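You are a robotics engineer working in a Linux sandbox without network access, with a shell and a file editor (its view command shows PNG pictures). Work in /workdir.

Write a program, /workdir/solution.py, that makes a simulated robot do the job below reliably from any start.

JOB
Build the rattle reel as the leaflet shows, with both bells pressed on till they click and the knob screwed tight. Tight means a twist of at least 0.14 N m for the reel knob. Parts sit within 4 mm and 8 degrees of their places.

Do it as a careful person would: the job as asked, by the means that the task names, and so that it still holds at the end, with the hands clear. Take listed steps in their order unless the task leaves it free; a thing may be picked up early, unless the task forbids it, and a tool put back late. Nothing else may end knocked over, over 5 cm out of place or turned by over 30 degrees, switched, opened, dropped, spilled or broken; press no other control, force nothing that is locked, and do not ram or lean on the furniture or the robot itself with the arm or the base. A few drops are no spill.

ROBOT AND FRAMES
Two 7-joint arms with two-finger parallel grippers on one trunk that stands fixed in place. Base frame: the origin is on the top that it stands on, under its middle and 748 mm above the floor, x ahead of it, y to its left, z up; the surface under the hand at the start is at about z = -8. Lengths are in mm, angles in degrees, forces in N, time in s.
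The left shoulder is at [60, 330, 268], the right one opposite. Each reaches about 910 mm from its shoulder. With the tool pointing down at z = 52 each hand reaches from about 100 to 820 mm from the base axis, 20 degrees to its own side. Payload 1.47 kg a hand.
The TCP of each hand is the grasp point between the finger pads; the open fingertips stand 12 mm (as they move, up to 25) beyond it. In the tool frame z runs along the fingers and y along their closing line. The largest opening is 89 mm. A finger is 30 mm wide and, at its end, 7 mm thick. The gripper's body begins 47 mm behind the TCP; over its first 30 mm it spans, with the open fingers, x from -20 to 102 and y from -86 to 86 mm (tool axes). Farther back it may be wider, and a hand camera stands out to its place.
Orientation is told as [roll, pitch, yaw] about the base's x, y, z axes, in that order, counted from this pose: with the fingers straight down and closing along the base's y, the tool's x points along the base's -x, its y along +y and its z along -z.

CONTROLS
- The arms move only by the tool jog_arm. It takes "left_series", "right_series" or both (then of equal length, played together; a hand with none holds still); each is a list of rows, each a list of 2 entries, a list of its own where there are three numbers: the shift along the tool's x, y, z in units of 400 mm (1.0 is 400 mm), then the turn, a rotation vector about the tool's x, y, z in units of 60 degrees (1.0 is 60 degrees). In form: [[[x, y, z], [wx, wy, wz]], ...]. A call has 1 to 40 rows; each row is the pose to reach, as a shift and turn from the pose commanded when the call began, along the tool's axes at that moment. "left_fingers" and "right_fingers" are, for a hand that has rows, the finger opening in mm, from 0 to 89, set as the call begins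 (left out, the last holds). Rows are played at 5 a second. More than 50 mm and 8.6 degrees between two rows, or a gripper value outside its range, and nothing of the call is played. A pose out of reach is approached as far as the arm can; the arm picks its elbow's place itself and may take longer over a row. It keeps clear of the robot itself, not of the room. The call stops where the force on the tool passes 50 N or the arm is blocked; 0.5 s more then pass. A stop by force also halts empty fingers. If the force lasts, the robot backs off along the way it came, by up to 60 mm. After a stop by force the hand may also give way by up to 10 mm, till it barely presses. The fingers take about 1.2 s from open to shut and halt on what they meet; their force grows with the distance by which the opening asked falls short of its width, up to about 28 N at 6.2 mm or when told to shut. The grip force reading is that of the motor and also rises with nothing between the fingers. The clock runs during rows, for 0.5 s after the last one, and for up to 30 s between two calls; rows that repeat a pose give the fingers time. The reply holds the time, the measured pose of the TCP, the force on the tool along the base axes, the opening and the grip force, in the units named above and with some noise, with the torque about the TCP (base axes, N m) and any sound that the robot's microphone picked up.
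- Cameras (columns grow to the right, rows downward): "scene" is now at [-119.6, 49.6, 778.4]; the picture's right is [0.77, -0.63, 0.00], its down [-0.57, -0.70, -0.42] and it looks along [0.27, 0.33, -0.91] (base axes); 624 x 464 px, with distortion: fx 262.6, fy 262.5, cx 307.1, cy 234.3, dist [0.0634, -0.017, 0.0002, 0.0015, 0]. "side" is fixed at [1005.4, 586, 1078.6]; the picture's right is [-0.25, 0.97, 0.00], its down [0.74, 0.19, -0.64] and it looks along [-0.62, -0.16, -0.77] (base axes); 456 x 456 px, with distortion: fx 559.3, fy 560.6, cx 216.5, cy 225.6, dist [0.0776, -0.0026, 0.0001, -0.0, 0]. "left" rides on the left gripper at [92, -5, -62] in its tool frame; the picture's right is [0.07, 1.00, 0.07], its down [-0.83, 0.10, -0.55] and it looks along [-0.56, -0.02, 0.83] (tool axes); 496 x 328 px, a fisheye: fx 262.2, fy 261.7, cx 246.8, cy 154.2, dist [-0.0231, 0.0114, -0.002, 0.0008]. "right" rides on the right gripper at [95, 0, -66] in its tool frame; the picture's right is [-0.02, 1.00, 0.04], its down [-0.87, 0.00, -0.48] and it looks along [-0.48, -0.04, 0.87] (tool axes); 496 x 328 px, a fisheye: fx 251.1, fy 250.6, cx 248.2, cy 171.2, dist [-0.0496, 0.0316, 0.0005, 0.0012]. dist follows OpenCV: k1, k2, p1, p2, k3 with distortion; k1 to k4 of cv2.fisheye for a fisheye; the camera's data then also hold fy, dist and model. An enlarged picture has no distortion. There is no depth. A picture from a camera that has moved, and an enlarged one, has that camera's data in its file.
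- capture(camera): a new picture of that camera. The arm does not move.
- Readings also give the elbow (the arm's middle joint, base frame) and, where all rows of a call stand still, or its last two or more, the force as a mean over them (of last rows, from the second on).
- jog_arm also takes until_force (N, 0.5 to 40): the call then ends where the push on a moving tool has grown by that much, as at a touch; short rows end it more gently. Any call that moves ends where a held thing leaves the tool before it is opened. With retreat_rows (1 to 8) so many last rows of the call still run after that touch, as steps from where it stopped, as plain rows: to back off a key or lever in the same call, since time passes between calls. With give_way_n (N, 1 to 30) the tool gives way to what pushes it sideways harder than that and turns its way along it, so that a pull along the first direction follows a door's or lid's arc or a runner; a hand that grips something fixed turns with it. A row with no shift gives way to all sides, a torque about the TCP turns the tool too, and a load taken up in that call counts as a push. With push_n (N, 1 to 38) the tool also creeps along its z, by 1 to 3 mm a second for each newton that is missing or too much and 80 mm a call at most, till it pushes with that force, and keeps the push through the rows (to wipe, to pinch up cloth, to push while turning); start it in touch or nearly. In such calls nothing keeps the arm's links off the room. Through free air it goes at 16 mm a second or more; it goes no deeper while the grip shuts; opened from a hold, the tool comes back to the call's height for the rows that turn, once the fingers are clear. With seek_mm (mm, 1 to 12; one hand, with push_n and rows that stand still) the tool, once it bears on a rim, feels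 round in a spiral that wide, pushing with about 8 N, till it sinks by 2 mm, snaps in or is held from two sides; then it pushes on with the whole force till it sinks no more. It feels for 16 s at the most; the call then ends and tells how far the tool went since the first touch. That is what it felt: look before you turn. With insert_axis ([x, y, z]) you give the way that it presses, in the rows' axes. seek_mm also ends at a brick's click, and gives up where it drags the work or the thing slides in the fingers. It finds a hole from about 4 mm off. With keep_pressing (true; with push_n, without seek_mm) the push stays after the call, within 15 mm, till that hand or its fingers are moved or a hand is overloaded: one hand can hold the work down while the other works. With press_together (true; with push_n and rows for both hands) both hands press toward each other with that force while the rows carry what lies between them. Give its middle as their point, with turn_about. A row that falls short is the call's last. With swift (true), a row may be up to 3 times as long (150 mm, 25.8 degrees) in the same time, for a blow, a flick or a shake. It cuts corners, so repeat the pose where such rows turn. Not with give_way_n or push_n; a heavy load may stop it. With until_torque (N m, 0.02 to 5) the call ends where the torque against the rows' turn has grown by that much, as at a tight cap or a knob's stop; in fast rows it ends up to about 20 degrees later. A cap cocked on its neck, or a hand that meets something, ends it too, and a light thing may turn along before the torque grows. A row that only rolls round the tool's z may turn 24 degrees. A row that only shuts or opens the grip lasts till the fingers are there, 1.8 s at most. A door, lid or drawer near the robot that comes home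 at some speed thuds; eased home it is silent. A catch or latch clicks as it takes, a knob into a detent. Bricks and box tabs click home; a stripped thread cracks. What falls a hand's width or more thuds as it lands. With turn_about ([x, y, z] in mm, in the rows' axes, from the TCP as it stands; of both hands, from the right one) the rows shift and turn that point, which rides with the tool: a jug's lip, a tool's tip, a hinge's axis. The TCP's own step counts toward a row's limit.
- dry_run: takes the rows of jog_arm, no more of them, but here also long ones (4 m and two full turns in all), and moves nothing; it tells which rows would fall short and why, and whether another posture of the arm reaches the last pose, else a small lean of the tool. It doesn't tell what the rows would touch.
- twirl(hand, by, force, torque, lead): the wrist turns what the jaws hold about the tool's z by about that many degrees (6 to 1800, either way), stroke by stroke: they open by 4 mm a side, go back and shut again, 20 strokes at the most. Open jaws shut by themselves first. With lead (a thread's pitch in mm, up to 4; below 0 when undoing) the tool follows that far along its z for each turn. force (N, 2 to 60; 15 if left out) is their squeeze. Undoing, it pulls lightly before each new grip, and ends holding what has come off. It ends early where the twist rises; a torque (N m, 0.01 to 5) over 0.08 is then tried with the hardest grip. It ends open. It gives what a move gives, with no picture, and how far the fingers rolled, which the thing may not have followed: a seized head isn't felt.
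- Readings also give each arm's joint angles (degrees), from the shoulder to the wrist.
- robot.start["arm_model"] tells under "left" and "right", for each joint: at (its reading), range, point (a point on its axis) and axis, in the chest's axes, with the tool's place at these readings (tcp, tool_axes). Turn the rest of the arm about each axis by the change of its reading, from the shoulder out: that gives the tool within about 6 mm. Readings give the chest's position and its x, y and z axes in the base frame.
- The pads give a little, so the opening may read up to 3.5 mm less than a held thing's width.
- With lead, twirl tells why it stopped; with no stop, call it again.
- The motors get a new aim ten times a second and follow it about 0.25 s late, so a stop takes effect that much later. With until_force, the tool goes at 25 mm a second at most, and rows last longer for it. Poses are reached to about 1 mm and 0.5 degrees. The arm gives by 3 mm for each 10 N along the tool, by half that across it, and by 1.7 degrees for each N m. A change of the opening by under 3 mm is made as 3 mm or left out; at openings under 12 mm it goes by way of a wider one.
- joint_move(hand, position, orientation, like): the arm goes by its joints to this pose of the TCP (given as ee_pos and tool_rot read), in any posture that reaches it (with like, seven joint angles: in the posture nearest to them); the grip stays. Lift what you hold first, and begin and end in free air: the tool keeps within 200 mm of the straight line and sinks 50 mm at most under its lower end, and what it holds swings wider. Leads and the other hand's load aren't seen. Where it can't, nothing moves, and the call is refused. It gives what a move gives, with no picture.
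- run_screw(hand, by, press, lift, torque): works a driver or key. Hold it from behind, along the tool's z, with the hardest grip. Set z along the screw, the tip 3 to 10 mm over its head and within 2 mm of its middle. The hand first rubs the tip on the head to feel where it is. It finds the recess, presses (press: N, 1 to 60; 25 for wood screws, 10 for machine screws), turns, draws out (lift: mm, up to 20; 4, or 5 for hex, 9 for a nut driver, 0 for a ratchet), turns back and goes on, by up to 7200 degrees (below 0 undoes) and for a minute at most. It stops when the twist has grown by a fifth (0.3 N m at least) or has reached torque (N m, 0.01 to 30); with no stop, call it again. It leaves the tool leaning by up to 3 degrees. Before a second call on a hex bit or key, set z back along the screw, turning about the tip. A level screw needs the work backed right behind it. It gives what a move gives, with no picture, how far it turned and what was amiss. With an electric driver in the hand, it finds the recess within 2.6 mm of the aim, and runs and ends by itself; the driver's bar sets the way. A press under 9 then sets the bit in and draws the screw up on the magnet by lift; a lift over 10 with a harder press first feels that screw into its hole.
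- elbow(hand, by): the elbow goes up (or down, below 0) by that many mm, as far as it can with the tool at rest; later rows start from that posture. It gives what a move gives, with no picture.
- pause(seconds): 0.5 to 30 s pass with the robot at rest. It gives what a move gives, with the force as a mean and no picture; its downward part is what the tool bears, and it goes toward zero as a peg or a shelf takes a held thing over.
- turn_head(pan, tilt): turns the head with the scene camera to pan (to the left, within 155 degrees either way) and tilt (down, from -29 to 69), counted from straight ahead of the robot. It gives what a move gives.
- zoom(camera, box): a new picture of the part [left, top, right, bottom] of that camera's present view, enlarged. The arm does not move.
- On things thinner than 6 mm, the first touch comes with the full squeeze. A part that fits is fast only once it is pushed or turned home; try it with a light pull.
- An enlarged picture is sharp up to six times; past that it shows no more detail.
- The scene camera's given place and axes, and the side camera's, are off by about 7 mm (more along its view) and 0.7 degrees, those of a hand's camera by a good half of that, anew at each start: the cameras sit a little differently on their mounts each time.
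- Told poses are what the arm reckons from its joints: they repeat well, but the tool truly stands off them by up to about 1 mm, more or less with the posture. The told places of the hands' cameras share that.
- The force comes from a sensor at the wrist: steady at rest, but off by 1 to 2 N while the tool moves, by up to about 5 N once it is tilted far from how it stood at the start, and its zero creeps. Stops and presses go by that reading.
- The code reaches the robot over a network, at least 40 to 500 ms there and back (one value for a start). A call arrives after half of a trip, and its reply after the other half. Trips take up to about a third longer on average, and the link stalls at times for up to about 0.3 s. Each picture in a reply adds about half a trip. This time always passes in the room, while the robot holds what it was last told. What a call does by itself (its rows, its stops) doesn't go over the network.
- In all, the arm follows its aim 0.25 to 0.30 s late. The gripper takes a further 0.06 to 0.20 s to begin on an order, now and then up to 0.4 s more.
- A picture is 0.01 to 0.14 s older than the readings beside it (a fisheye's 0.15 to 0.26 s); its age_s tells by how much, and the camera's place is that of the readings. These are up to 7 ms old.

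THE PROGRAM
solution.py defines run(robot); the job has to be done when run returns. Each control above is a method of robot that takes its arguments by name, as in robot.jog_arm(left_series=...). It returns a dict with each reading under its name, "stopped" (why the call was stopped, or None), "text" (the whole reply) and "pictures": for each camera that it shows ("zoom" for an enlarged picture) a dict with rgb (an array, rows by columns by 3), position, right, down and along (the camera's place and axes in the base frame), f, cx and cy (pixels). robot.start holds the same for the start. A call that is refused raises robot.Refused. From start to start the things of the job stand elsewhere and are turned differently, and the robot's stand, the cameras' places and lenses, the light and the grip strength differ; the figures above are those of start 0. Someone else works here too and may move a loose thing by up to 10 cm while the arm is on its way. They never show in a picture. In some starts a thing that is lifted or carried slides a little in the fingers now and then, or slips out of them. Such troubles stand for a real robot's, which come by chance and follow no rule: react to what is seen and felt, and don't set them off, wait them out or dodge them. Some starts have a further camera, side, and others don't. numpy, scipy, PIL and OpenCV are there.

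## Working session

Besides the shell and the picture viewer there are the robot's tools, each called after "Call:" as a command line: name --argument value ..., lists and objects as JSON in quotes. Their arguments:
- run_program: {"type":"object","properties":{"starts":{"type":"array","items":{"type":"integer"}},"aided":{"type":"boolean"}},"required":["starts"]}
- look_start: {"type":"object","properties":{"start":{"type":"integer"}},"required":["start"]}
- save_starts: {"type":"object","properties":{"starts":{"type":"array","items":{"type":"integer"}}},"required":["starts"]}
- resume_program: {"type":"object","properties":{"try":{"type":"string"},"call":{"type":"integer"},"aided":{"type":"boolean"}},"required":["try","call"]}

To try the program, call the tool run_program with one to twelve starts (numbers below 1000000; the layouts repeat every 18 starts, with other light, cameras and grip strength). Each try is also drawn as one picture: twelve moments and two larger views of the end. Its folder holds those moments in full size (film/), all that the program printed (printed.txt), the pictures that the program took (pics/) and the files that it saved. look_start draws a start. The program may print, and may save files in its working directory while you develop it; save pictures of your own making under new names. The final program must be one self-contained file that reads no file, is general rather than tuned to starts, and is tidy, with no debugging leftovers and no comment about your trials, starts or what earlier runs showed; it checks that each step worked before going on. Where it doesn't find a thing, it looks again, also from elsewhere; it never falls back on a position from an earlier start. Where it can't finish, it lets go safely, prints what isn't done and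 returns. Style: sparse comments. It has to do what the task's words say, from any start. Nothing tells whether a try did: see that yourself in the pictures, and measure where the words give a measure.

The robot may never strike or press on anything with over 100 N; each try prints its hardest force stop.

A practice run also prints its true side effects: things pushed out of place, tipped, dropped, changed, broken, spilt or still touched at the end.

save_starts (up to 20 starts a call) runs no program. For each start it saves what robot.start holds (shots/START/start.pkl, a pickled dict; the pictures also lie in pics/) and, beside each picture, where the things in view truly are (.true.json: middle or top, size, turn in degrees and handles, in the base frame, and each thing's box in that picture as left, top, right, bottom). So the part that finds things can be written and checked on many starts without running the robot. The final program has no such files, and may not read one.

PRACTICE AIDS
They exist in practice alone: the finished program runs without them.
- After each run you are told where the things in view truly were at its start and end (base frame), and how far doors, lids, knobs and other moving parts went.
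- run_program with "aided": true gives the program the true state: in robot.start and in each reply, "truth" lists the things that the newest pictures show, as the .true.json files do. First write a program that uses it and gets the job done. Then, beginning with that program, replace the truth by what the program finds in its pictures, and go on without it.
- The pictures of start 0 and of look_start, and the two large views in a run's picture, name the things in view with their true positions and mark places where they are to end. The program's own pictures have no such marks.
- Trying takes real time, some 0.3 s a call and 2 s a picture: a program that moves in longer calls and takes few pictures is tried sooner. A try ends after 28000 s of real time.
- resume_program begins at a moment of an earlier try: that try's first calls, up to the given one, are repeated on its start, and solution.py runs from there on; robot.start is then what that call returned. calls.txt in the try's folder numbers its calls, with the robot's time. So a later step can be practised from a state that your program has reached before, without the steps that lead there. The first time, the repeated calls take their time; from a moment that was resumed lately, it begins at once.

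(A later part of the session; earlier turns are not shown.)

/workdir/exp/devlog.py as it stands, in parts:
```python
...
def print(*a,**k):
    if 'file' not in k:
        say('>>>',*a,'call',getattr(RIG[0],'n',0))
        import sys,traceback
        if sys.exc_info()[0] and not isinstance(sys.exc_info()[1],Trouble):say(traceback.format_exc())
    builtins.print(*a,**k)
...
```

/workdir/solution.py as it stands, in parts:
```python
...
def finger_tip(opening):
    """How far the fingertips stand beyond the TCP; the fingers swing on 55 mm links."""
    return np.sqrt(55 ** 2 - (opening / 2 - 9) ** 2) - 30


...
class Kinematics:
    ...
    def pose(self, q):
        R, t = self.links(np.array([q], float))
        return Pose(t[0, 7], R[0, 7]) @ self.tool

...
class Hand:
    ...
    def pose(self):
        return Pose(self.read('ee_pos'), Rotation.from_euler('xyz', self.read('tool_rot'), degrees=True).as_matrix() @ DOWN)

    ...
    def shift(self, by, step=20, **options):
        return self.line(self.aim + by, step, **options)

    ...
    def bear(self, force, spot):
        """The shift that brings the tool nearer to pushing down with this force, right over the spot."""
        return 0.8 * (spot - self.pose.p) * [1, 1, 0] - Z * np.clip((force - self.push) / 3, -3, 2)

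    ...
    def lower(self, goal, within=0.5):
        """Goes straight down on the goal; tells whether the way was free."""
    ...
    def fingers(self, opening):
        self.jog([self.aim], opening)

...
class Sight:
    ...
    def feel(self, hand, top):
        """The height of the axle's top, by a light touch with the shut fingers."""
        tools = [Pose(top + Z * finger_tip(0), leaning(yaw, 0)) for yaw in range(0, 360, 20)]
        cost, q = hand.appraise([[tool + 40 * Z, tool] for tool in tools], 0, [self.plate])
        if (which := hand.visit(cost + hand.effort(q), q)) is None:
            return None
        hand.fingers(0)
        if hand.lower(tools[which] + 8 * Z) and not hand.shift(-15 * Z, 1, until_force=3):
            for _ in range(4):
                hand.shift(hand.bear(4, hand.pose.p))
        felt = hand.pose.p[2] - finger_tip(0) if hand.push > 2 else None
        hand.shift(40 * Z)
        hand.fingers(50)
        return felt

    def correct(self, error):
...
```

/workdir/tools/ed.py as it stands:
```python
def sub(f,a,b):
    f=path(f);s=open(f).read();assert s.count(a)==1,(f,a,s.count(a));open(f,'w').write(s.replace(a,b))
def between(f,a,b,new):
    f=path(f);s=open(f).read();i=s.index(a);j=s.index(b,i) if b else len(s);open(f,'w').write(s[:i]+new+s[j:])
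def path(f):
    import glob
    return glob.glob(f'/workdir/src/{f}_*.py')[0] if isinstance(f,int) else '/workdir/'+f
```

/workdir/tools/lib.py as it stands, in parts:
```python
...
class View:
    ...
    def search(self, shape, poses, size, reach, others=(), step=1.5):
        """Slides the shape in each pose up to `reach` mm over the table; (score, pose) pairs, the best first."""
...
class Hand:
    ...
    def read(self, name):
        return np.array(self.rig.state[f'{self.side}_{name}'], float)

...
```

```bash
cd /workdir && cat exp/run2.py | head -150; cat mk.sh build.sh; cat exp/res3.py | head -60
```

```text
def run(robot):
    import traceback
    job=Job(robot)
    try:job.build();job.finish()
    except Exception:say(traceback.format_exc());print('CRASH')
    say('END cpu',time.process_time(),'calls',job.rig.n);dump()
#!/bin/bash
# dev build: libs + instrumentation + experiment
cd /workdir; cat src/[1-8]*.py > tools/lib.py; cat src/[1-8]*.py exp/devlog.py "$@" > solution.py; python -c "import ast;ast.parse(open('solution.py').read())"
#!/bin/bash
cd /workdir; cat src/[1-8]*.py > tools/lib.py; cat src/[1-8]*.py ${1:-src/90_run.py} > solution.py
def run(robot):
    import traceback
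    shim(robot)
    job=Job(robot);sg,room=job.sight,job.room;f=sg.survey
    def seeded():
        sg.survey=f;f();T=robot.capture(camera='scene')['truth']
        t=[t for t in T if t['name']=='reel wall plate'][0];s=(t['size'][0]+t['size'][1])/290
        plate=Part(PLATE,Pose(np.r_[t['centre'][:2],t['foot_top_z'][0]],turn(Z*t['yaw'])),.9);plate.fitted=True
        room.size,room.table=s,plate.pose.p[2]
        room.parts[:]=[plate]+[p for p in room.parts if norm(p.pose.p-plate.pose.p)>110 and p.pose.tilt<45]
        d=[t for t in T if t['name']=='pegged disc'][0];D=Pose(plate.pose.p,turn(Z*d['yaw']))
        for sh,L in((SPACER,[(0,0)]),(PEGGED,[(0,0)]),(BELL,STUDS),(RUNG,PEGS),(COVER,[(0,0)])):
            for x,y in L:
                p=Part(sh,D@Pose(np.array([x,y,SEAT[sh]])*s));p.fitted=p.fast=True
                if sh not in(RUNG,COVER) or sh is RUNG and norm(p.pose.p[:2]-[209,-4])<12 or any(NAMES.get(t['name']) is sh and norm(room.middle(p)-t['centre'])<9 for t in T+robot.start['truth']):room.parts.append(p)
        say('seeded',[(p.shape.name,p.fitted) for p in room.parts]);sg.doubt(RUNG)
    sg.survey=seeded
    try:job.build();job.finish()
    except Exception:say(traceback.format_exc());print('CRASH')
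    say('END cpu',time.process_time(),'calls',job.rig.n);dump()
```

```bash
cd /workdir && sed -n 1,8p runs/033_start148/out.txt | cut -c1-360; echo; for d in runs/05[4-9]_*; do [ -f $d/out.txt ] && (echo -n "$d "; grep -m1 "until_force': 3" $d/out.txt | sed 's/.*touch//' | tr '\n' ' '; grep -m1 "^.[0-9]*. feel" $d/out.txt | cut -c1-80); done; cat exp/devlog.py | head -70
```

```text
[12] scan v 0 wall[263. -38.]t0 0.76; pegg[167. 186.]t0 0.77; cove[348. 321.]t0 0.77; rung[ 349. -133.]t0 0.77; rung[ 365. -215.]t0 0.74; rung[ 248. -230.]t0 0.75; rung[354. -87.]t0 0.74; knob[ 87. -82.]t0 0.72; spac[19. 74.]t0 0.73; bell[ 208. -315.]t138 0.65; bell[ 155. -203.]t0 0.78
[74] adjust [246.25 -28.11  -0.71] 0.9895
[92]   #34 jog_arm {'until_force': 3} stopped in row 16 (right hand): touch [247.0, -28.3, 148.3] F [0.1, 0.1, 0.3] T [0.0, 0.01, -0.01]
[93]   #35 jog_arm {} stops so far: 1, the hardest at 50 N | stopped in row 2 (right hand): the force on the tool passed its limit at 50 N (the readings are from after the stop) [245.9, -28.4, 148.1] F [-0.4, -0.4, 1.5] T [-0.06, 0.06, 0.0]
[94]   #36 jog_arm {} stops so far: 1, the hardest at 50 N [246.2, -28.1, 148.1] F [0.1, 0.2, 2.3] T [-0.02, 0.03, 0.01]
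[96]   #37 jog_arm {} stops so far: 1, the hardest at 50 N [246.1, -28.2, 148.1] F [0.2, 0.1, 2.6] T [0.01, 0.03, 0.0]
[97]   #38 jog_arm {} stops so far: 1, the hardest at 50 N [246.1, -28.2, 148.0] F [-0.7, -1.4, 5.2] T [-0.04, 0.05, 0.0]
[99]   #39 jog_arm {} stops so far: 1, the hardest at 50 N [246.0, -28.3, 186.2] F [-0.2, 0.2, -0.6] T [-0.03, -0.04, -0.02]

runs/054_start180 [114] feel [253.91 471.31 114.84] None
runs/054_start181  [323.0, -1.2, 137.0] F [-0.1, 0.2, 0.6] T [0.02, 0.02, 0.01] [90] feel [323.25  -1.22 112.49] 112.64136013499785
runs/054_start183  [267.4, 54.2, 139.6] F [-0.3, 0.6, 0.6] T [-0.07, -0.04, 0.02] [103] feel [266.79  54.39 115.17] 115.34136013499784
runs/054_start184  [246.4, -27.5, 148.4] F [-0.3, -0.8, 0.2] T [0.1, -0.03, 0.0] [94] feel [246.49 -27.76 123.86] 124.14136013499785
runs/054_start189  [280.5, 254.8, 140.3] F [-0.3, 0.0, 0.2] T [0.01, -0.01, 0.02] [83] feel [280.23 254.76 115.11] 116.04136013499786
runs/054_start191  [232.4, 279.5, 137.6] F [0.2, 0.3, 0.1] T [-0.01, 0.0, 0.01] [83] feel [232.27 280.   112.68] 113.34136013499784
runs/054_start193  [291.2, -3.8, 144.2] F [0.0, 0.1, 0.7] T [0.04, 0.04, 0.0] [90] feel [291.31  -3.74 120.31] 119.94136013499784
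runs/054_start196  [173.2, -69.5, 137.1] F [-0.8, -0.2, 0.1] T [0.02, -0.11, 0.0] [84] feel [173.48 -69.63 111.25] 112.74136013499785
runs/058_start274  [246.4, -28.7, 148.6] F [0.3, 0.0, 0.4] T [0.01, -0.01, 0.0] [86] feel [246.58 -28.58 124.24] 124.34136013499784
runs/058_start278  [258.7, -40.6, 141.0] F [0.1, -0.7, 0.9] T [0.07, 0.04, 0.0] [90] feel [258.72 -40.64 115.7 ] 116.64136013499785
runs/058_start281  [231.2, 280.4, 137.5] F [0.0, 0.3, 0.7] T [-0.03, 0.03, 0.0] [98] feel [230.82 280.66 113.27] 113.24136013499785
runs/058_start283  [291.6, -3.6, 144.8] F [-0.1, 0.0, 0.3] T [-0.03, 0.0, 0.0] [98] feel [291.63  -4.19 119.75] 120.54136013499786
runs/059_start400  [245.8, -28.6, 147.9] F [0.2, -0.3, 0.3] T [0.02, 0.04, 0.01] [91] feel [245.87 -28.91 125.  ] 123.54136013499786
runs/059_start401  [259.5, 56.9, 147.4] F [0.2, 0.1, 0.3] T [-0.01, 0.04, 0.01] [87] feel [258.94  56.85 123.34] 123.14136013499785
runs/059_start402  [253.8, -116.8, 140.5] F [0.1, -0.3, 0.4] T [0.02, 0.03, 0.0] [106] feel [ 254.04 -117.45  117.21] 116.24136013499785
runs/059_start405  [279.7, 254.3, 140.0] F [-0.2, -0.1, 0.7] T [0.01, -0.06, 0.0] [102] feel [279.92 254.13 115.41] 115.64136013499785
runs/059_start407  [231.8, 279.9, 136.9] F [0.5, -0.1, 0.7] T [0.03, 0.1, 0.0] [101] feel [231.6  280.32 112.12] 112.54136013499786
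runs/059_start408  [226.3, -35.5, 139.8] F [0.4, -0.5, 0.6] T [0.03, 0.07, 0.0] [100] feel [225.89 -35.37 115.46] 115.64136013499785
runs/059_start413  [413.7, 5.5, 142.4] F [-0.1, -0.4, 0.5] T [0.01, 0.02, 0.0] [95] feel [413.08   5.08 118.2 ] 118.14136013499785
runs/059_start414  [259.4, 419.6, 139.5] F [-0.3, -0.2, 0.5] T [0.01, 0.0, 0.0] [95] feel [259.09 419.9  114.71] 115.24136013499785
# ---- dev instrumentation
import pickle,time
np.set_printoptions(precision=2,suppress=True,linewidth=200)
LOG=[];OUT=open('out.txt','w');RIG=[None]
def say(*a):
    print(f"[{RIG[0].state['t']:.0f}]" if RIG[0] else '',*a,file=OUT,flush=True)
_call=Rig.call
def call(self,name,**k):
    RIG[0]=self
    try:r=_call(self,name,**k)
    except Trouble as e:say('REFUSED',str(e)[-50:],*([np.round(self.state[k['hand']+'_joint angles']),np.round(k['like']),np.round(self.state[k['hand']+'_ee_pos']),np.round(k['position'])] if 'like' in k else []));raise
    self.n=getattr(self,'n',0)+1
    if self.n>1500:raise RuntimeError('too many calls')
    extra=[l for l in r['text'].split('\n') if not l.startswith(('t:','left','right','chest','head','stops so far'))]
    if name not in('zoom','capture') and(extra or r['stopped']):
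        h=k.get('hand') or('left' if 'left_series' in k else 'right')
        say(f'  #{self.n}',name,{a:b for a,b in k.items() if 'series' not in a and a not in('position','orientation','like','insert_axis')},' | '.join(e.split(';')[0].replace('the force on the tool changed by as much as was asked','touch') for e in extra)[:260],r[h+'_ee_pos'],'F',r[h+'_wrist_force'],'T',r[h+'_torque'])
    return r
Rig.call=call
VIEWS=[];VF=open('views.pkl','wb')
class Rec:pass
def flush(n):
    for r in VIEWS[:len(VIEWS)-n]:
        if r.v is not None:
            v,r.v=r.v,None
            pickle.dump(dict(rgb=cv2.imencode('.jpg',v.rgb.astype(np.uint8),[1,96])[1],open=cv2.imencode('.png',np.uint8(v.open>0))[1],f=v.f,c=v.centre,cam=(v.camera.p,v.camera.R),tool=v.tool and(v.tool.p,v.tool.R),marks=r.marks,truth=r.truth),VF);VF.flush()
_vi=View.__init__
def vi(self,*a,**k):
    _vi(self,*a,**k);r=Rec();self.id=len(VIEWS);r.v=self;r.marks=self.marks=[];r.truth=RIG[0].state.get('truth')
    flush(0 if VIEWS and VIEWS[-1].marks else 5);VIEWS.append(r)
View.__init__=vi
def dump():
    import resource
    flush(0);say('MB',resource.getrusage(resource.RUSAGE_SELF).ru_maxrss//1024)
_fi=Fit.__init__
def fi(self,shape,v,pose,size,*a,**k):
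    _fi(self,shape,v,pose,size,*a,**k)
    v.marks.append((shape.name,v.project(self.pose(self.points*self.size)).astype(np.float32),self.support.astype(np.float32),self.score,self.pose.p,self.pose.R,size,pose.p,pose.R))
Fit.__init__=fi
import builtins
def print(*a,**k):
    if 'file' not in k:
        say('>>>',*a,'call',getattr(RIG[0],'n',0))
        import sys,traceback
        if sys.exc_info()[0] and not isinstance(sys.exc_info()[1],Trouble):say(traceback.format_exc())
    builtins.print(*a,**k)
def terr(shape,pose,R=np.eye(3)):
    room=RIG[0].room;c=pose(Z*shape.height*room.size/2)
    T=[t for t in VIEWS[-1].truth or[] if NAMES.get(t['name']) is shape]
    if not T:return ''
    t=min(T,key=lambda t:norm(c-t['centre']))
    return f" ERR{((c-t['centre'])@R).round(1)} y{wrap(pose.yaw-t['yaw'],shape.period or 360) if shape.period or t['tilt']>45 else 0:.0f} t{t['tilt']}"
NAMES={'reel wall plate':PLATE,'axle spacer':SPACER,'pegged disc':PEGGED,'reel rung':RUNG,'cover disc':COVER,'sleigh bell':BELL,'reel knob':KNOB}
def from_truth(room,truth):
    for t in truth:
        c=np.array(t['centre'],float)
        if t['name']=='reel wall plate':room.size=t['size'][0]/170;room.table=t['foot_top_z'][0]
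    for t in truth:
        c=np.array(t['centre'],float)
        if t['name'] in NAMES:
            s=NAMES[t['name']];R=turn(Z*t['yaw'])@turn(Y*t['tilt']);p=c-R[:,2]*s.height*room.size/2
            room.parts.append(Part(s,Pose(p,R)))
        if t['name']=='reel leaflet':
            room.leaflets.append(Pose(c*[1,1,0]+Z*room.table-compass(t['yaw']+90)*t['size'][1]/2,turn(Z*t['yaw'])))
def fmt(p):return f"{p.p.round(1)} yaw {p.yaw:.1f} tilt {angle(p.axis,Z):.1f}"
def wrapm(cls,name,before=None,after=None):
    f=getattr(cls,name,None)
    if f is None:return
    def g(self,*a,**k):
        if before:before(self,*a,**k)
```

```bash
cd /workdir && python - <<'E'
import glob,re
import numpy as np
D=[];N=0
for f in sorted(glob.glob('runs/*/out.txt')):
    s=open(f).read()
    m=re.search(r"until_force': 3\}.*?touch \[(.*?)\]",s);k=re.search(r"\] feel \[(.*?)\] (\S+)",s)
    if k:
        top=[float(x) for x in k.group(1).split()]
        if m and k.group(2)!='None':
            z=float(m.group(1).split(',')[2])-24.26;D.append((z-float(k.group(2)),float(k.group(2))-top[2]))
            if abs(D[-1][0])>.25 or abs(D[-1][1])>2:print(f,D[-1])
        else:print(f,'none',m and m.group(1),k.group(0))
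D=np.array(D);print(len(D),D.mean(0),D.std(0),abs(D).max(0))
E
```

```text
runs/021_start61/out.txt (0.29863986500215844, 0.18136013499784553)
runs/021_start66/out.txt (0.29863986500213, 0.5713601349978603)
runs/028_start119/out.txt (0.39863986500215276, -0.6286398650021567)
runs/028_start126/out.txt none None ] feel [258.88 419.26 114.67] None
runs/028_start129/out.txt (0.4986398650021471, 0.9413601349978649)
runs/033_start148/out.txt (0.29863986500215844, -0.4286398650021539)
runs/035_start163/out.txt none None ] feel [323.64  -1.37 112.84] None
runs/054_start180/out.txt none None ] feel [253.91 471.31 114.84] None
69 [0.06820508 0.0422297 ] [0.10941789 0.59020934] [0.49863987 1.85863987]
```

```bash
cd /workdir && python - <<'E'
import sys;sys.path.insert(0,'tools')
from ed import *
sub(70,'''        if hand.lower(tools[which] + 8 * Z) and not hand.shift(-15 * Z, 1, until_force=3):
            for _ in range(4):
                hand.shift(hand.bear(4, hand.pose.p))
        felt = hand.pose.p[2] - finger_tip(0) if hand.push > 2 else None
        hand.shift(40 * Z)
        hand.fingers(50)
        return felt
''','''        touched = hand.lower(tools[which] + 8 * Z) and not hand.shift(-15 * Z, 1, until_force=3)
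        felt = hand.pose.p[2] - finger_tip(0)
        hand.shift(40 * Z)
        hand.fingers(50)
        return felt if touched and abs(felt - top[2]) < 4 else None
''')
E
./build.sh && cp solution.py /tmp/final_v7.py && python -m pyflakes solution.py 2>&1 | head; awk 'length>132' solution.py | wc -l; wc solution.py; grep -n "#" solution.py | cut -c1-170; cat src/90_run.py
```

```text
python3.13: No module named pyflakes
0
  1999  12595 101277 solution.py
12:# ---------------------------------------------------------------- geometry
115:# ---------------------------------------------------------------- the kit, at full size
248:# ---------------------------------------------------------------- fitting shapes to pictures
403:# ---------------------------------------------------------------- finding things on the table
566:# ---------------------------------------------------------------- what stands about
568:# How high other things on the table are taken to be: as a rule, and where the hand has to come down beside them by feel.
634:# ---------------------------------------------------------------- the arms
636:# Balls that fill the upright right arm (the left is its mirror image): link, place from the shoulder, radius.
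724:# ---------------------------------------------------------------- moving a hand
726:# Departures from the plain posture: the elbow swung aside.
1050:# ---------------------------------------------------------------- keeping track of the parts
1052:# How each part can rest, the likeliest way first.
1056:# For calibrating: points of the plate, and views of it (distance, the tool's lean, angles off the tool's axis).
1061:# The tool's leans for looking down on a thing, and in under the cover.
1410:                if not self.fitted(COVER):  # the cover hides the bells, and all quarter turns look alike
1457:# ---------------------------------------------------------------- planning a move
1461:# Holds on an upright part: the tool's lean, the height on the part's axis of the fingertips' edge, and the
1462:# axis's place along that edge. A leaning tool lets the axle pass the palm.
1466:# The height at which a part first meets what it goes onto, and how far back and up the hand stays to see that.
1641:# ---------------------------------------------------------------- the job
1710:        if shape is RUNG:  # a push on the reel can unseat what is on it
1819:            straight = norm(hand.force[:2]) < 2 + hand.push / 15  # a sideways load jams the bell on its stud
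def run(robot):
    job = Job(robot)
    try:
        job.build()
    finally:
        job.finish()
```

```bash
cd /workdir && cat src/10_geom.py src/30_vision.py src/40_finding.py
```

```text
"""Builds the rattle reel: spacer, pegged disc, two bells, four rungs, cover disc, knob."""
import contextlib
import itertools

import cv2
import numpy as np
from scipy.optimize import least_squares
from scipy.sparse.csgraph import dijkstra
from scipy.spatial import Delaunay, cKDTree
from scipy.spatial.transform import Rotation

# ---------------------------------------------------------------- geometry

X, Y, Z = np.eye(3)
DOWN = np.diag([-1.0, 1.0, -1.0])


def norm(v):
    return np.linalg.norm(v, axis=-1)


def unit(v):
    return v / (norm(v)[..., None] + 1e-12)


def turn(rotvec):
    return Rotation.from_rotvec(np.array(rotvec, float), degrees=True).as_matrix()


def rotvec(R):
    return Rotation.from_matrix(R).as_rotvec(degrees=True)


def heading(v):
    return np.degrees(np.arctan2(v[1], v[0]))


def compass(degrees):
    a = np.radians(degrees)
    return np.stack([np.cos(a), np.sin(a), 0 * a], -1)


def wrap(degrees, period=360):
    return (degrees + period / 2) % period - period / 2


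def angle(a, b):
    return np.degrees(np.arctan2(norm(np.cross(a, b)), a @ b))


def swing(a, b):
    """The least turn that takes direction a to direction b."""
    return turn(unit(np.cross(a, b)) * angle(a, b))


def grid(reach, step):
    span = np.arange(-reach, reach + 0.1, step)
    return np.stack(np.meshgrid(span, span, [0]), -1).reshape(-1, 3)


def box_distance(P, centre, half):
    d = abs(P - centre) - half
    return norm(np.maximum(d, 0)) + np.minimum(d.max(-1), 0)


def line_distance(P, a, b):
    along = np.clip((P - a) @ (b - a) / ((b - a) @ (b - a) + 1e-9), 0, 1)
    return norm(P - a - along[..., None] * (b - a))


class Pose:
    def __init__(self, p=(0, 0, 0), R=None):
        self.p = np.array(p, float)
        self.R = np.eye(3) if R is None else np.array(R, float)

    def __matmul__(self, other):
        return Pose(self(other.p), self.R @ other.R)

    def __call__(self, points):
        return np.asarray(points, float) @ self.R.T + self.p

    def __add__(self, shift):
        return Pose(self.p + shift, self.R)

    @property
    def inv(self):
        return Pose(-self.R.T @ self.p, self.R.T)

    @property
    def axis(self):
        return self.R[:, 2]

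    @property
    def yaw(self):
        return heading(self.R[:, 0])

    @property
    def tilt(self):
        return angle(self.axis, Z)

    def turned(self, R, about):
        return Pose(about + R @ (self.p - about), R @ self.R)


def leaning(yaw, lean):
    """Tool axes with the camera toward `yaw` and raised by `lean`; the fingers close level."""
    return turn(Z * (yaw + 180)) @ turn(Y * lean) @ DOWN


def finger_tip(opening):
    """How far the fingertips stand beyond the TCP; the fingers swing on 55 mm links."""
    return np.sqrt(55 ** 2 - (opening / 2 - 9) ** 2) - 30


# ---------------------------------------------------------------- fitting shapes to pictures

OPPONENT = np.array([[0.33, 0.33, 0.33], [1.0, -1.0, 0.0], [0.4, 0.4, -0.8]], np.float32)


def sample(image, uv):
    flat = np.clip(uv.reshape(-1, 2), -9, 9999).astype(np.float32)
    padded = np.vstack([flat, np.zeros((1024 - len(flat) % 1024, 2), np.float32)]).reshape(-1, 1024, 2)
    out = cv2.remap(image, padded, None, cv2.INTER_LINEAR)
    return out.reshape((-1,) + image.shape[2:])[:len(flat)].reshape(uv.shape[:-1] + image.shape[2:])


def blur(image, sigma):
    return cv2.GaussianBlur(image, (0, 0), sigma)


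class View:
    """A pinhole picture; `open` marks the pixels that the robot doesn't cover."""

    def __init__(self, picture, camera, tool=None):
        self.rgb = np.asarray(picture['rgb'], np.float32)
        self.camera, self.tool = camera, tool
        self.f, self.centre = picture['f'], np.array([picture['cx'], picture['cy']])
        self.colour = blur(self.rgb @ OPPONENT.T, 0.8)
        self.open = np.zeros(self.rgb.shape[:2], np.float32)
        self.open[3:-3, 3:-3] = 1
        self.grains = {}

    def project(self, P):
        q = self.camera.inv(P)
        return q[..., :2] / np.maximum(q[..., 2:], 1) * self.f + self.centre

    def pixels_per_mm(self, point):
        return self.f / max(self.camera.inv(point)[2], 1)

    def paint(self, mask, corners, value):
        if self.camera.inv(corners)[:, 2].min() > 10:
            cv2.fillConvexPoly(mask, cv2.convexHull(np.int32(self.project(corners).round())), value)

    def cover(self, corners):
        self.paint(self.open, corners, 0)

    def shows(self, points):
        return (sample(self.open, self.project(points)) > 0.99).mean()

    def patches(self, image, shape, pose, size):
        """The image's pixels within the shape's outline, and those round it."""
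        marks = np.zeros(self.open.shape, np.uint8)
        for spare, mark in ((14, 2), (5, 0), (-2, 1)):
            self.paint(marks, pose(shape.hull(spare) * size), mark)
        x, y, w, h = cv2.boundingRect(marks)
        window = np.s_[y:y + h, x:x + w]
        return [image[window][(marks[window] == mark) & (self.open[window] > 0)] for mark in (1, 2)]

    def grain(self, sigma):
        """Edge strength (0 to 1) times the cosine and sine of twice the edge's direction."""
        if sigma not in self.grains:
            colour = blur(self.colour, sigma / 2)
            gx, gy = (cv2.Sobel(colour, -1, *d) * sigma / 8 / np.sqrt(colour[..., :1] + 15) for d in ((1, 0), (0, 1)))
            xx, yy, xy = (gx * gx).sum(2), (gy * gy).sum(2), (gx * gy).sum(2)
            self.grains[sigma] = blur(np.dstack([xx - yy, 2 * xy]) * (self.open / (xx + yy + 0.3 ** 2))[..., None], sigma / 2)
        return self.grains[sigma]

    def search(self, shape, poses, size, reach, others=(), step=1.5):
        """Slides the shape in each pose up to `reach` mm over the table; (score, pose) pairs, the best first."""
        shifts = grid(reach, step)
        grain = self.grain(max(1, round(step * self.pixels_per_mm(poses[0].p) * 0.8)))
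        found = []
        for pose in poses:
            P, _, n = self.outline(shape, pose, size, 0.5, others)
            wanted = np.c_[n[:, 0] ** 2 - n[:, 1] ** 2, 2 * n[:, 0] * n[:, 1]]
            score = np.einsum('spk,pk->s', sample(grain, self.project(pose(P * size) + shifts[:, None])), wanted)
            found.append((score.max() / (len(P) + 5), pose + shifts[score.argmax()]))
        return sorted(found, key=lambda f: -f[0])

    def aslant(self, disc, spot, size, reach, others=()):
        """The best fit of a disc that is propped on something near the spot."""
        bare, slack = Shape(disc.name, disc.bodies[:1], disc.circles[:1]), [3, 3, 3, 6, 6, 8]
        poses = [pose for tilt in (7, 14, 21, 28, 35) for pose in bare.rests(tilt, spot, size)]
        tries = self.search(bare, poses, size, reach, step=2)[:6]
        pose = max((Fit(bare, self, at, size, slack, 4, others=others) for _, at in tries), key=lambda fit: fit.score).pose
        _, pose = self.search(disc, [pose @ Pose(R=turn(Z * yaw)) for yaw in range(0, disc.period, 4)], size, 0)[0]
        return Fit(disc, self, pose, size, slack, others=others)

    def best_quarter(self, shape, pose, size, others=()):
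        """Of the pose and its quarter turns, the one that accounts for the most edges."""
        poses = [pose @ Pose(R=turn(Z * yaw)) for yaw in range(0, shape.period or 360, 90)]
        evidence = [(Fit(shape, self, at, size, [0] * 6, 1, others=others).support - 0.2).sum() for at in poses]
        evidence[0] += 4
        return poses[np.argmax(evidence)]

    def outline(self, shape, pose, size, density=1.0, others=()):
        """Edge points in the shape's frame, their pixels and their normals in the picture."""
        P, T = shape.edges(pose.inv(self.camera.p) / size, density)
        for other, at in others:
            shown = ~other.hides(at.inv(pose(P * size)) / size, at.inv(self.camera.p) / size)
            P, T = P[shown], T[shown]
        uv = self.project(pose(P * size))
        along = unit(self.project(pose((P + 0.1 * T) * size)) - uv)
        _, apart = np.unique((uv * density / self.pixels_per_mm(pose.p)).round() @ [1, 1e4], return_index=True)
        return P[apart], uv[apart], along[apart, ::-1] * [1, -1]

    def match(self, shape, pose, size, reach, others=()):
        """For each edge point the likeliest edge of the picture within `reach` pixels, and its weight."""
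        P, uv, n = self.outline(shape, pose, size, others=others)
        keep = sample(self.open, uv) > 0.99
        P, uv, n = P[keep], uv[keep], n[keep]
        offsets = np.arange(-np.ceil(reach) - 2, np.ceil(reach) + 2.1, 0.5)
        across = uv[:, None] + n[:, None] * offsets[:, None]
        side = (n[:, ::-1] * [1, -1])[:, None]
        strips = [sample(self.colour, across + k * side) for k in (-1.5, 0, 1.5)]
        mean = sum(strips) / 3
        slope = norm(mean[:, 2:] - mean[:, :-2])
        skew = norm(strips[2] - strips[0])[:, 2:-2] / 3
        left, mid, right = slope[:, :-2], slope[:, 1:-1], slope[:, 2:]
        peak = (mid >= left) & (mid > right) & (skew < 0.55 * mid) & (sample(self.open, across[:, 2:-2]) > 0.99)
        contrast = mid / np.sqrt(mean[:, 2:-2, 0] + 15)
        strength = peak * contrast ** 2 / (contrast ** 2 + 0.3 ** 2)
        where = offsets[2:-2] + 0.25 * (right - left) / np.maximum(2 * mid - left - right, 1e-6) * peak
        best = np.arange(len(P)), (strength * np.exp(-1.2 * (where / reach) ** 2)).argmax(1)
        return P, uv + n * where[best][:, None], n, strength[best]


class Fit:
    """Moves a shape onto its edges. `slack` is how far it may shift (mm) and turn (degrees) along `axes`."""

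    def __init__(self, shape, view, pose, size, slack, reach=2.0, axes=np.eye(3), others=(), growth=0.0):
        slack = np.r_[slack, growth]
        middle = pose(shape.middle * size)

        def moved(x):
            x = x * slack
            return pose.turned(turn(axes @ x[3:6]), middle) + axes @ x[:3], size + x[6]

        def misses(x):
            at, grown = moved(x)
            return ((view.project(at(P * grown)) - uv) * normals).sum(1)

        x = np.zeros(7)
        scale = view.pixels_per_mm(middle)
        last = max(2.0, 0.5 * scale)
        for span in np.geomspace(max(1.25 * last, reach * scale), last, 5):
            P, uv, normals, strength = view.match(shape, *moved(x), span, others)
            r = misses(x)
            J = np.stack([(misses(x + 1e-3 * e) - r) / 1e-3 for e in np.eye(7)], 1)
            for _ in range(4):
                w = strength / (1 + (r / (0.35 * span)) ** 2) ** 2 / (0.6 * span) ** 2
                step = -np.linalg.solve(J.T @ (J * w[:, None]) + np.eye(7), J.T @ (w * r) + x)
                x, r = x + step, r + J @ step
        self.shape, self.points, (self.pose, self.size) = shape, P, moved(x)
        self.stretch = abs(self.size - size)
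        self.support = strength * np.exp(-(r / (0.75 * last)) ** 2)
        self.score = self.support.sum() / (len(r) + 10)


# ---------------------------------------------------------------- finding things on the table

MAP_CORNER, MAP_SIZE = np.array([-100, 900]), (900, 1800)
FLAT = [3, 3, 0, 0, 0, 8]


def round_kernel(radius):
    return cv2.getStructuringElement(cv2.MORPH_ELLIPSE, (2 * radius + 1,) * 2)


def peaks(image, apart, least, most):
    rows, columns = np.nonzero((image > least) & (image == cv2.dilate(image, np.ones((apart, apart)))))
    return np.c_[columns, rows][np.argsort(-image[rows, columns])[:most]]


def colour_misfit(shape, view, pose, size):
    """Under 1 where the colours within the shape's outline, and those round it, suit it."""
    paint, ground = view.patches(view.rgb, shape, pose, size)
    if min(len(paint), len(ground)) < 20:
        return np.inf
    (r, g, b), (wood, *_) = np.median(paint, 0) + 8, np.median(ground, 0) + 8
    glint = np.ptp(np.percentile(np.log(paint[:, 1] + 20), [8, 92]))
    black = [r / wood / 0.65, 0.85 * g / r, r / g / 1.7, 0.5 * r / b]
    green = [r / wood / 0.7, 0.8 * r / g, 1.15 * r * b / g / g]
    brass = [g / r, 1.8 * b / g, 2.3 * b / r, 1.3 - glint]
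    red, yellow = [1.35 * g / r], [0.9 * g / r, r / g / 1.65, 1.25 * b / g]
    return max({PLATE: [0], SPACER: black, PEGGED: red, BELL: brass, RUNG: green, COVER: yellow, KNOB: black}[shape])


def paleness(rgb):
    rgb = cv2.medianBlur(np.uint8(rgb), 5) + np.float32(10)
    return rgb[..., 2] / rgb[..., :2].max(2)


def leaflet_points(across, up):
    """Points of a leaflet's face, given from the middle of its foot; it leans back by 30 degrees."""
    across, up = (a.ravel() for a in np.meshgrid(across, up))
    return np.c_[across, 0.5 * up, 0.866 * up]


def find_leaflets(view, table):
    """The poses of the standing leaflets: printed, colourless faces with table in front of them."""
    pale, blue = paleness(view.rgb), cv2.medianBlur(view.rgb[..., 2], 5) + 10
    wood = view.project(grid(150, 20) + 300 * X)
    paper = np.minimum((pale - np.median(sample(pale, wood)) - 0.1) / 0.1, (pale - 0.55) / 0.1)
    paper = np.minimum(paper, (blue / np.percentile(blue, 88) - 0.5) / 0.1).clip(-1, 1) * view.open
    face = leaflet_points(np.linspace(-195, 195, 9), np.linspace(12, 280, 6))
    rim = np.vstack([leaflet_points(np.linspace(-195, 195, 12), [-16]), leaflet_points([-228, 228], np.linspace(12, 280, 6))])
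    points = np.vstack([face, rim])
    weights = np.r_[np.where(face[:, 2] < 20, 2.0, 1.0), [-1.5] * len(rim)]
    weights /= abs(weights).sum()
    shifts = np.mgrid[0:1000:25, -1000:1001:25, 0:1].reshape(3, -1).T + table * Z
    leaflets = []
    for _ in range(2):
        best = (0, Pose())
        coarse = (5, [leaflets[0].yaw] if leaflets else range(-200, 21, 8), shifts)
        for sigma, yaws, moves in [coarse] + [(1 + k, np.arange(-5, 6) * k, grid(30 * k, 5 * k)) for k in (1.2, 0.4)]:
            soft, begin, tries = blur(paper, sigma), best[1], []
            for yaw in yaws:
                pose = begin @ Pose(R=turn(Z * yaw))
                score = sample(soft, view.project(pose(points) + moves[:, None])) @ weights
                tries.append((score.max(), pose + moves[score.argmax()]))
            best = max(tries, key=lambda t: t[0])
        if best[0] > 0.2:
            leaflets.append(best[1])
            view.paint(paper, best[1](leaflet_points([-260, 260], [-40, 350])), -1)
    return leaflets


class Overhead(View):
    """Pictures from one place, redrawn as if taken straight down, at a pixel to each mm of the table."""

    def __init__(self, views, table, leeway):
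        eye = views[0].camera.p
        self.leeway, camera = leeway, Pose(eye, np.diag([1, -1, -1]))
        lens = dict(f=eye[2] - table, cx=eye[0] - MAP_CORNER[0], cy=MAP_CORNER[1] - eye[1])
        rays = camera.R @ np.array([[1, 0, -lens['cx']], [0, 1, -lens['cy']], [0, 0, lens['f']]])
        rgb, shown = np.zeros(MAP_SIZE[::-1] + (3,), np.float32), np.zeros(MAP_SIZE[::-1], np.float32)
        columns, rows = np.meshgrid(*map(np.arange, MAP_SIZE), sparse=True)
        for v in views:
            H = np.array([[v.f, 0, v.centre[0]], [0, v.f, v.centre[1]], [0, 0, 1]]) @ v.camera.R.T @ rays
            frame = blur(np.pad(np.ones_like(v.open[8:-8, 8:-8]), 8), 3)
            part, share, free = (cv2.warpPerspective(a, H, MAP_SIZE, flags=cv2.INTER_LINEAR | cv2.WARP_INVERSE_MAP)
                                 for a in (v.rgb, frame, v.open))
            share *= H[2, 0] * columns + H[2, 1] * rows + H[2, 2] > 0
            rgb += share[..., None] * (part - rgb)
            shown += share * (free - shown)
        super().__init__(dict(lens, rgb=rgb), camera)
        self.open *= shown > 0.8
        tone = np.log(cv2.medianBlur(np.uint8(rgb), 5) + np.float32(25))
        self.busy = cv2.morphologyEx(tone, cv2.MORPH_GRADIENT, round_kernel(2)).max(2)

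    def spot(self, uv, height=0.0):
        """The place on the table under what shows at this pixel from this height."""
        ray = self.camera.R @ np.r_[uv - self.centre, self.f]
        return self.camera.p + ray * (1 - height / self.f) - height * Z

    def rings(self, radius, height, most):
        radius *= self.f / (self.f - height)
        x, y = np.meshgrid(*[np.arange(-int(radius) - 6, int(radius) + 7)] * 2)
        band = np.exp(-((np.hypot(x, y) - radius) / (1 + 0.03 * radius)) ** 2 + 2j * np.arctan2(y, x))
        band /= abs(band).sum()
        score = sum(cv2.filter2D(self.grain(2)[..., i], -1, k) for i, k in enumerate((band.real, band.imag)))
        return peaks(score, 41, 0.25, most)

    def specks(self):
        """Small dark or glinting things with calm table round them."""
        tone = np.log(cv2.pyrDown(self.rgb[..., :2]) + 25)
        free = cv2.pyrDown(self.open)
        dark = cv2.morphologyEx(tone, cv2.MORPH_BLACKHAT, round_kernel(12)).max(2) * free
        ring = np.float32(round_kernel(22) - np.pad(round_kernel(15), 7))
        unrest, seen = (cv2.filter2D(a, -1, ring) for a in (cv2.pyrDown(np.float32(self.busy > 0.15)) * free, free))
        score = blur(dark, 3) * (free > 0.99) * (blur(cv2.pyrDown(self.busy), 5) > 0.1)
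        return [2 * uv for uv in peaks(score, 17, 0.18, 300) if unrest[uv[1], uv[0]] < 0.3 * seen[uv[1], uv[0]]]

    def merit(self, fit):
        """A bell mirrors the table, so less of its outline shows; it is told by its glints on a calm ground."""
        doubt = 0.1 * (1 - self.shows(fit.pose(fit.shape.hull() * fit.size)))
        if fit.shape is not BELL:
            return fit.score - doubt - 0.11 * (fit.pose.tilt > 45)
        within, around = (np.r_[busy, 0.1] for busy in self.patches(self.busy, BELL, fit.pose, fit.size))
        return 0.42 + 0.3 * fit.score - doubt + 0.12 * np.log((np.median(within) + 0.01) / (np.percentile(around, 88) + 0.01))

    def identify(self, kinds, uv, size, growth):
        """The best fit among these (shape, tilt) for the thing at this pixel, if there is any."""
        fits = []
        for shape, tilt in kinds:
            spot = self.spot(uv, 10 if tilt or shape in DISCS else shape.middle[2])
            sizes = size + growth * np.array([-1, 0, 1]) if growth and shape.period else [size]
            tries = [(*self.search(shape, shape.rests(tilt, spot, s), s, 4.5 if shape.period else 4 + shape.height / 4)[0], s)
                     for s in sizes]
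            score, pose, grown = max(tries, key=lambda t: t[0])
            if score > (0.12 if shape in DISCS else 0.2) and colour_misfit(shape, self, pose, grown) < self.leeway:
                fits.append(Fit(shape, self, pose, grown, FLAT, growth=growth / 2))
                if shape in DISCS and fits[-1].score < 0.52 and not growth:
                    fits.append(self.aslant(shape, spot, size, 12))
        return max(fits, key=self.merit, default=None)

    def parts(self, kinds, size, growth):
        """All things of these kinds. Each is covered once it is found."""
        found, small = [], (SPACER, KNOB, RUNG, BELL)

        def nearest(point):
            return min((norm((point - p.pose(p.shape.middle))[:2]) for p in found), default=np.inf)

        for shapes, clues in (([PLATE], lambda: self.rings(20 * size, 17, 6)), (DISCS, lambda: self.rings(53.5 * size, 10, 6)),
                              (small, self.specks), (small, lambda: [uv for uv in self.specks() if nearest(self.spot(uv)) < 70])):
            wanted = [kind for kind in kinds if kind[0] in shapes]
            for uv in clues() if wanted else ():
                fit = self.open[uv[1], uv[0]] and self.identify(wanted, uv, size, growth)
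                if fit and self.merit(fit) > 0.52 and nearest(fit.pose(fit.shape.middle)) > 18:
                    found.append(Part(fit.shape, fit.pose, min(self.merit(fit), 0.9)))
                    self.cover(fit.pose(np.vstack([fit.shape.hull(4), Z * (fit.shape.height + 8)]) * fit.size))
        return found

    def clutter(self):
        """Sharp edges of things that haven't the colour of wood."""
        pale = paleness(self.rgb)
        calm = (self.busy < 0.1) & (self.open > 0)
        wood = np.percentile(pale[calm], 35) if calm.any() else 0.4
        return (self.busy > 0.4) & (pale > max(wood + 0.15, 0.55))
```

```bash
cd /workdir && ./build.sh && cmp solution.py /tmp/final_v7.py && echo same && grep -n "touched" solution.py && python - <<'E'
import ast,collections
src=open('/workdir/solution.py').read();t=ast.parse(src)
defs=[n.name for n in ast.walk(t) if isinstance(n,(ast.FunctionDef,ast.ClassDef))]
for n in t.body:
    if isinstance(n,ast.Assign):defs+=[x.id for a in n.targets for x in ast.walk(a) if isinstance(x,ast.Name)]
use=collections.Counter([n.id for n in ast.walk(t) if isinstance(n,ast.Name) and isinstance(n.ctx,ast.Load)]+[n.attr for n in ast.walk(t) if isinstance(n,ast.Attribute)])
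print('unused',[d for d in defs if not use[d] and not d.startswith('__')])
E
ls runs | tail -3
```

```text
same
1360:        touched = hand.lower(tools[which] + 8 * Z) and not hand.shift(-15 * Z, 1, until_force=3)
1364:        return felt if touched and abs(felt - top[2]) < 4 else None
unused ['run']
059_start408
059_start413
059_start414
```

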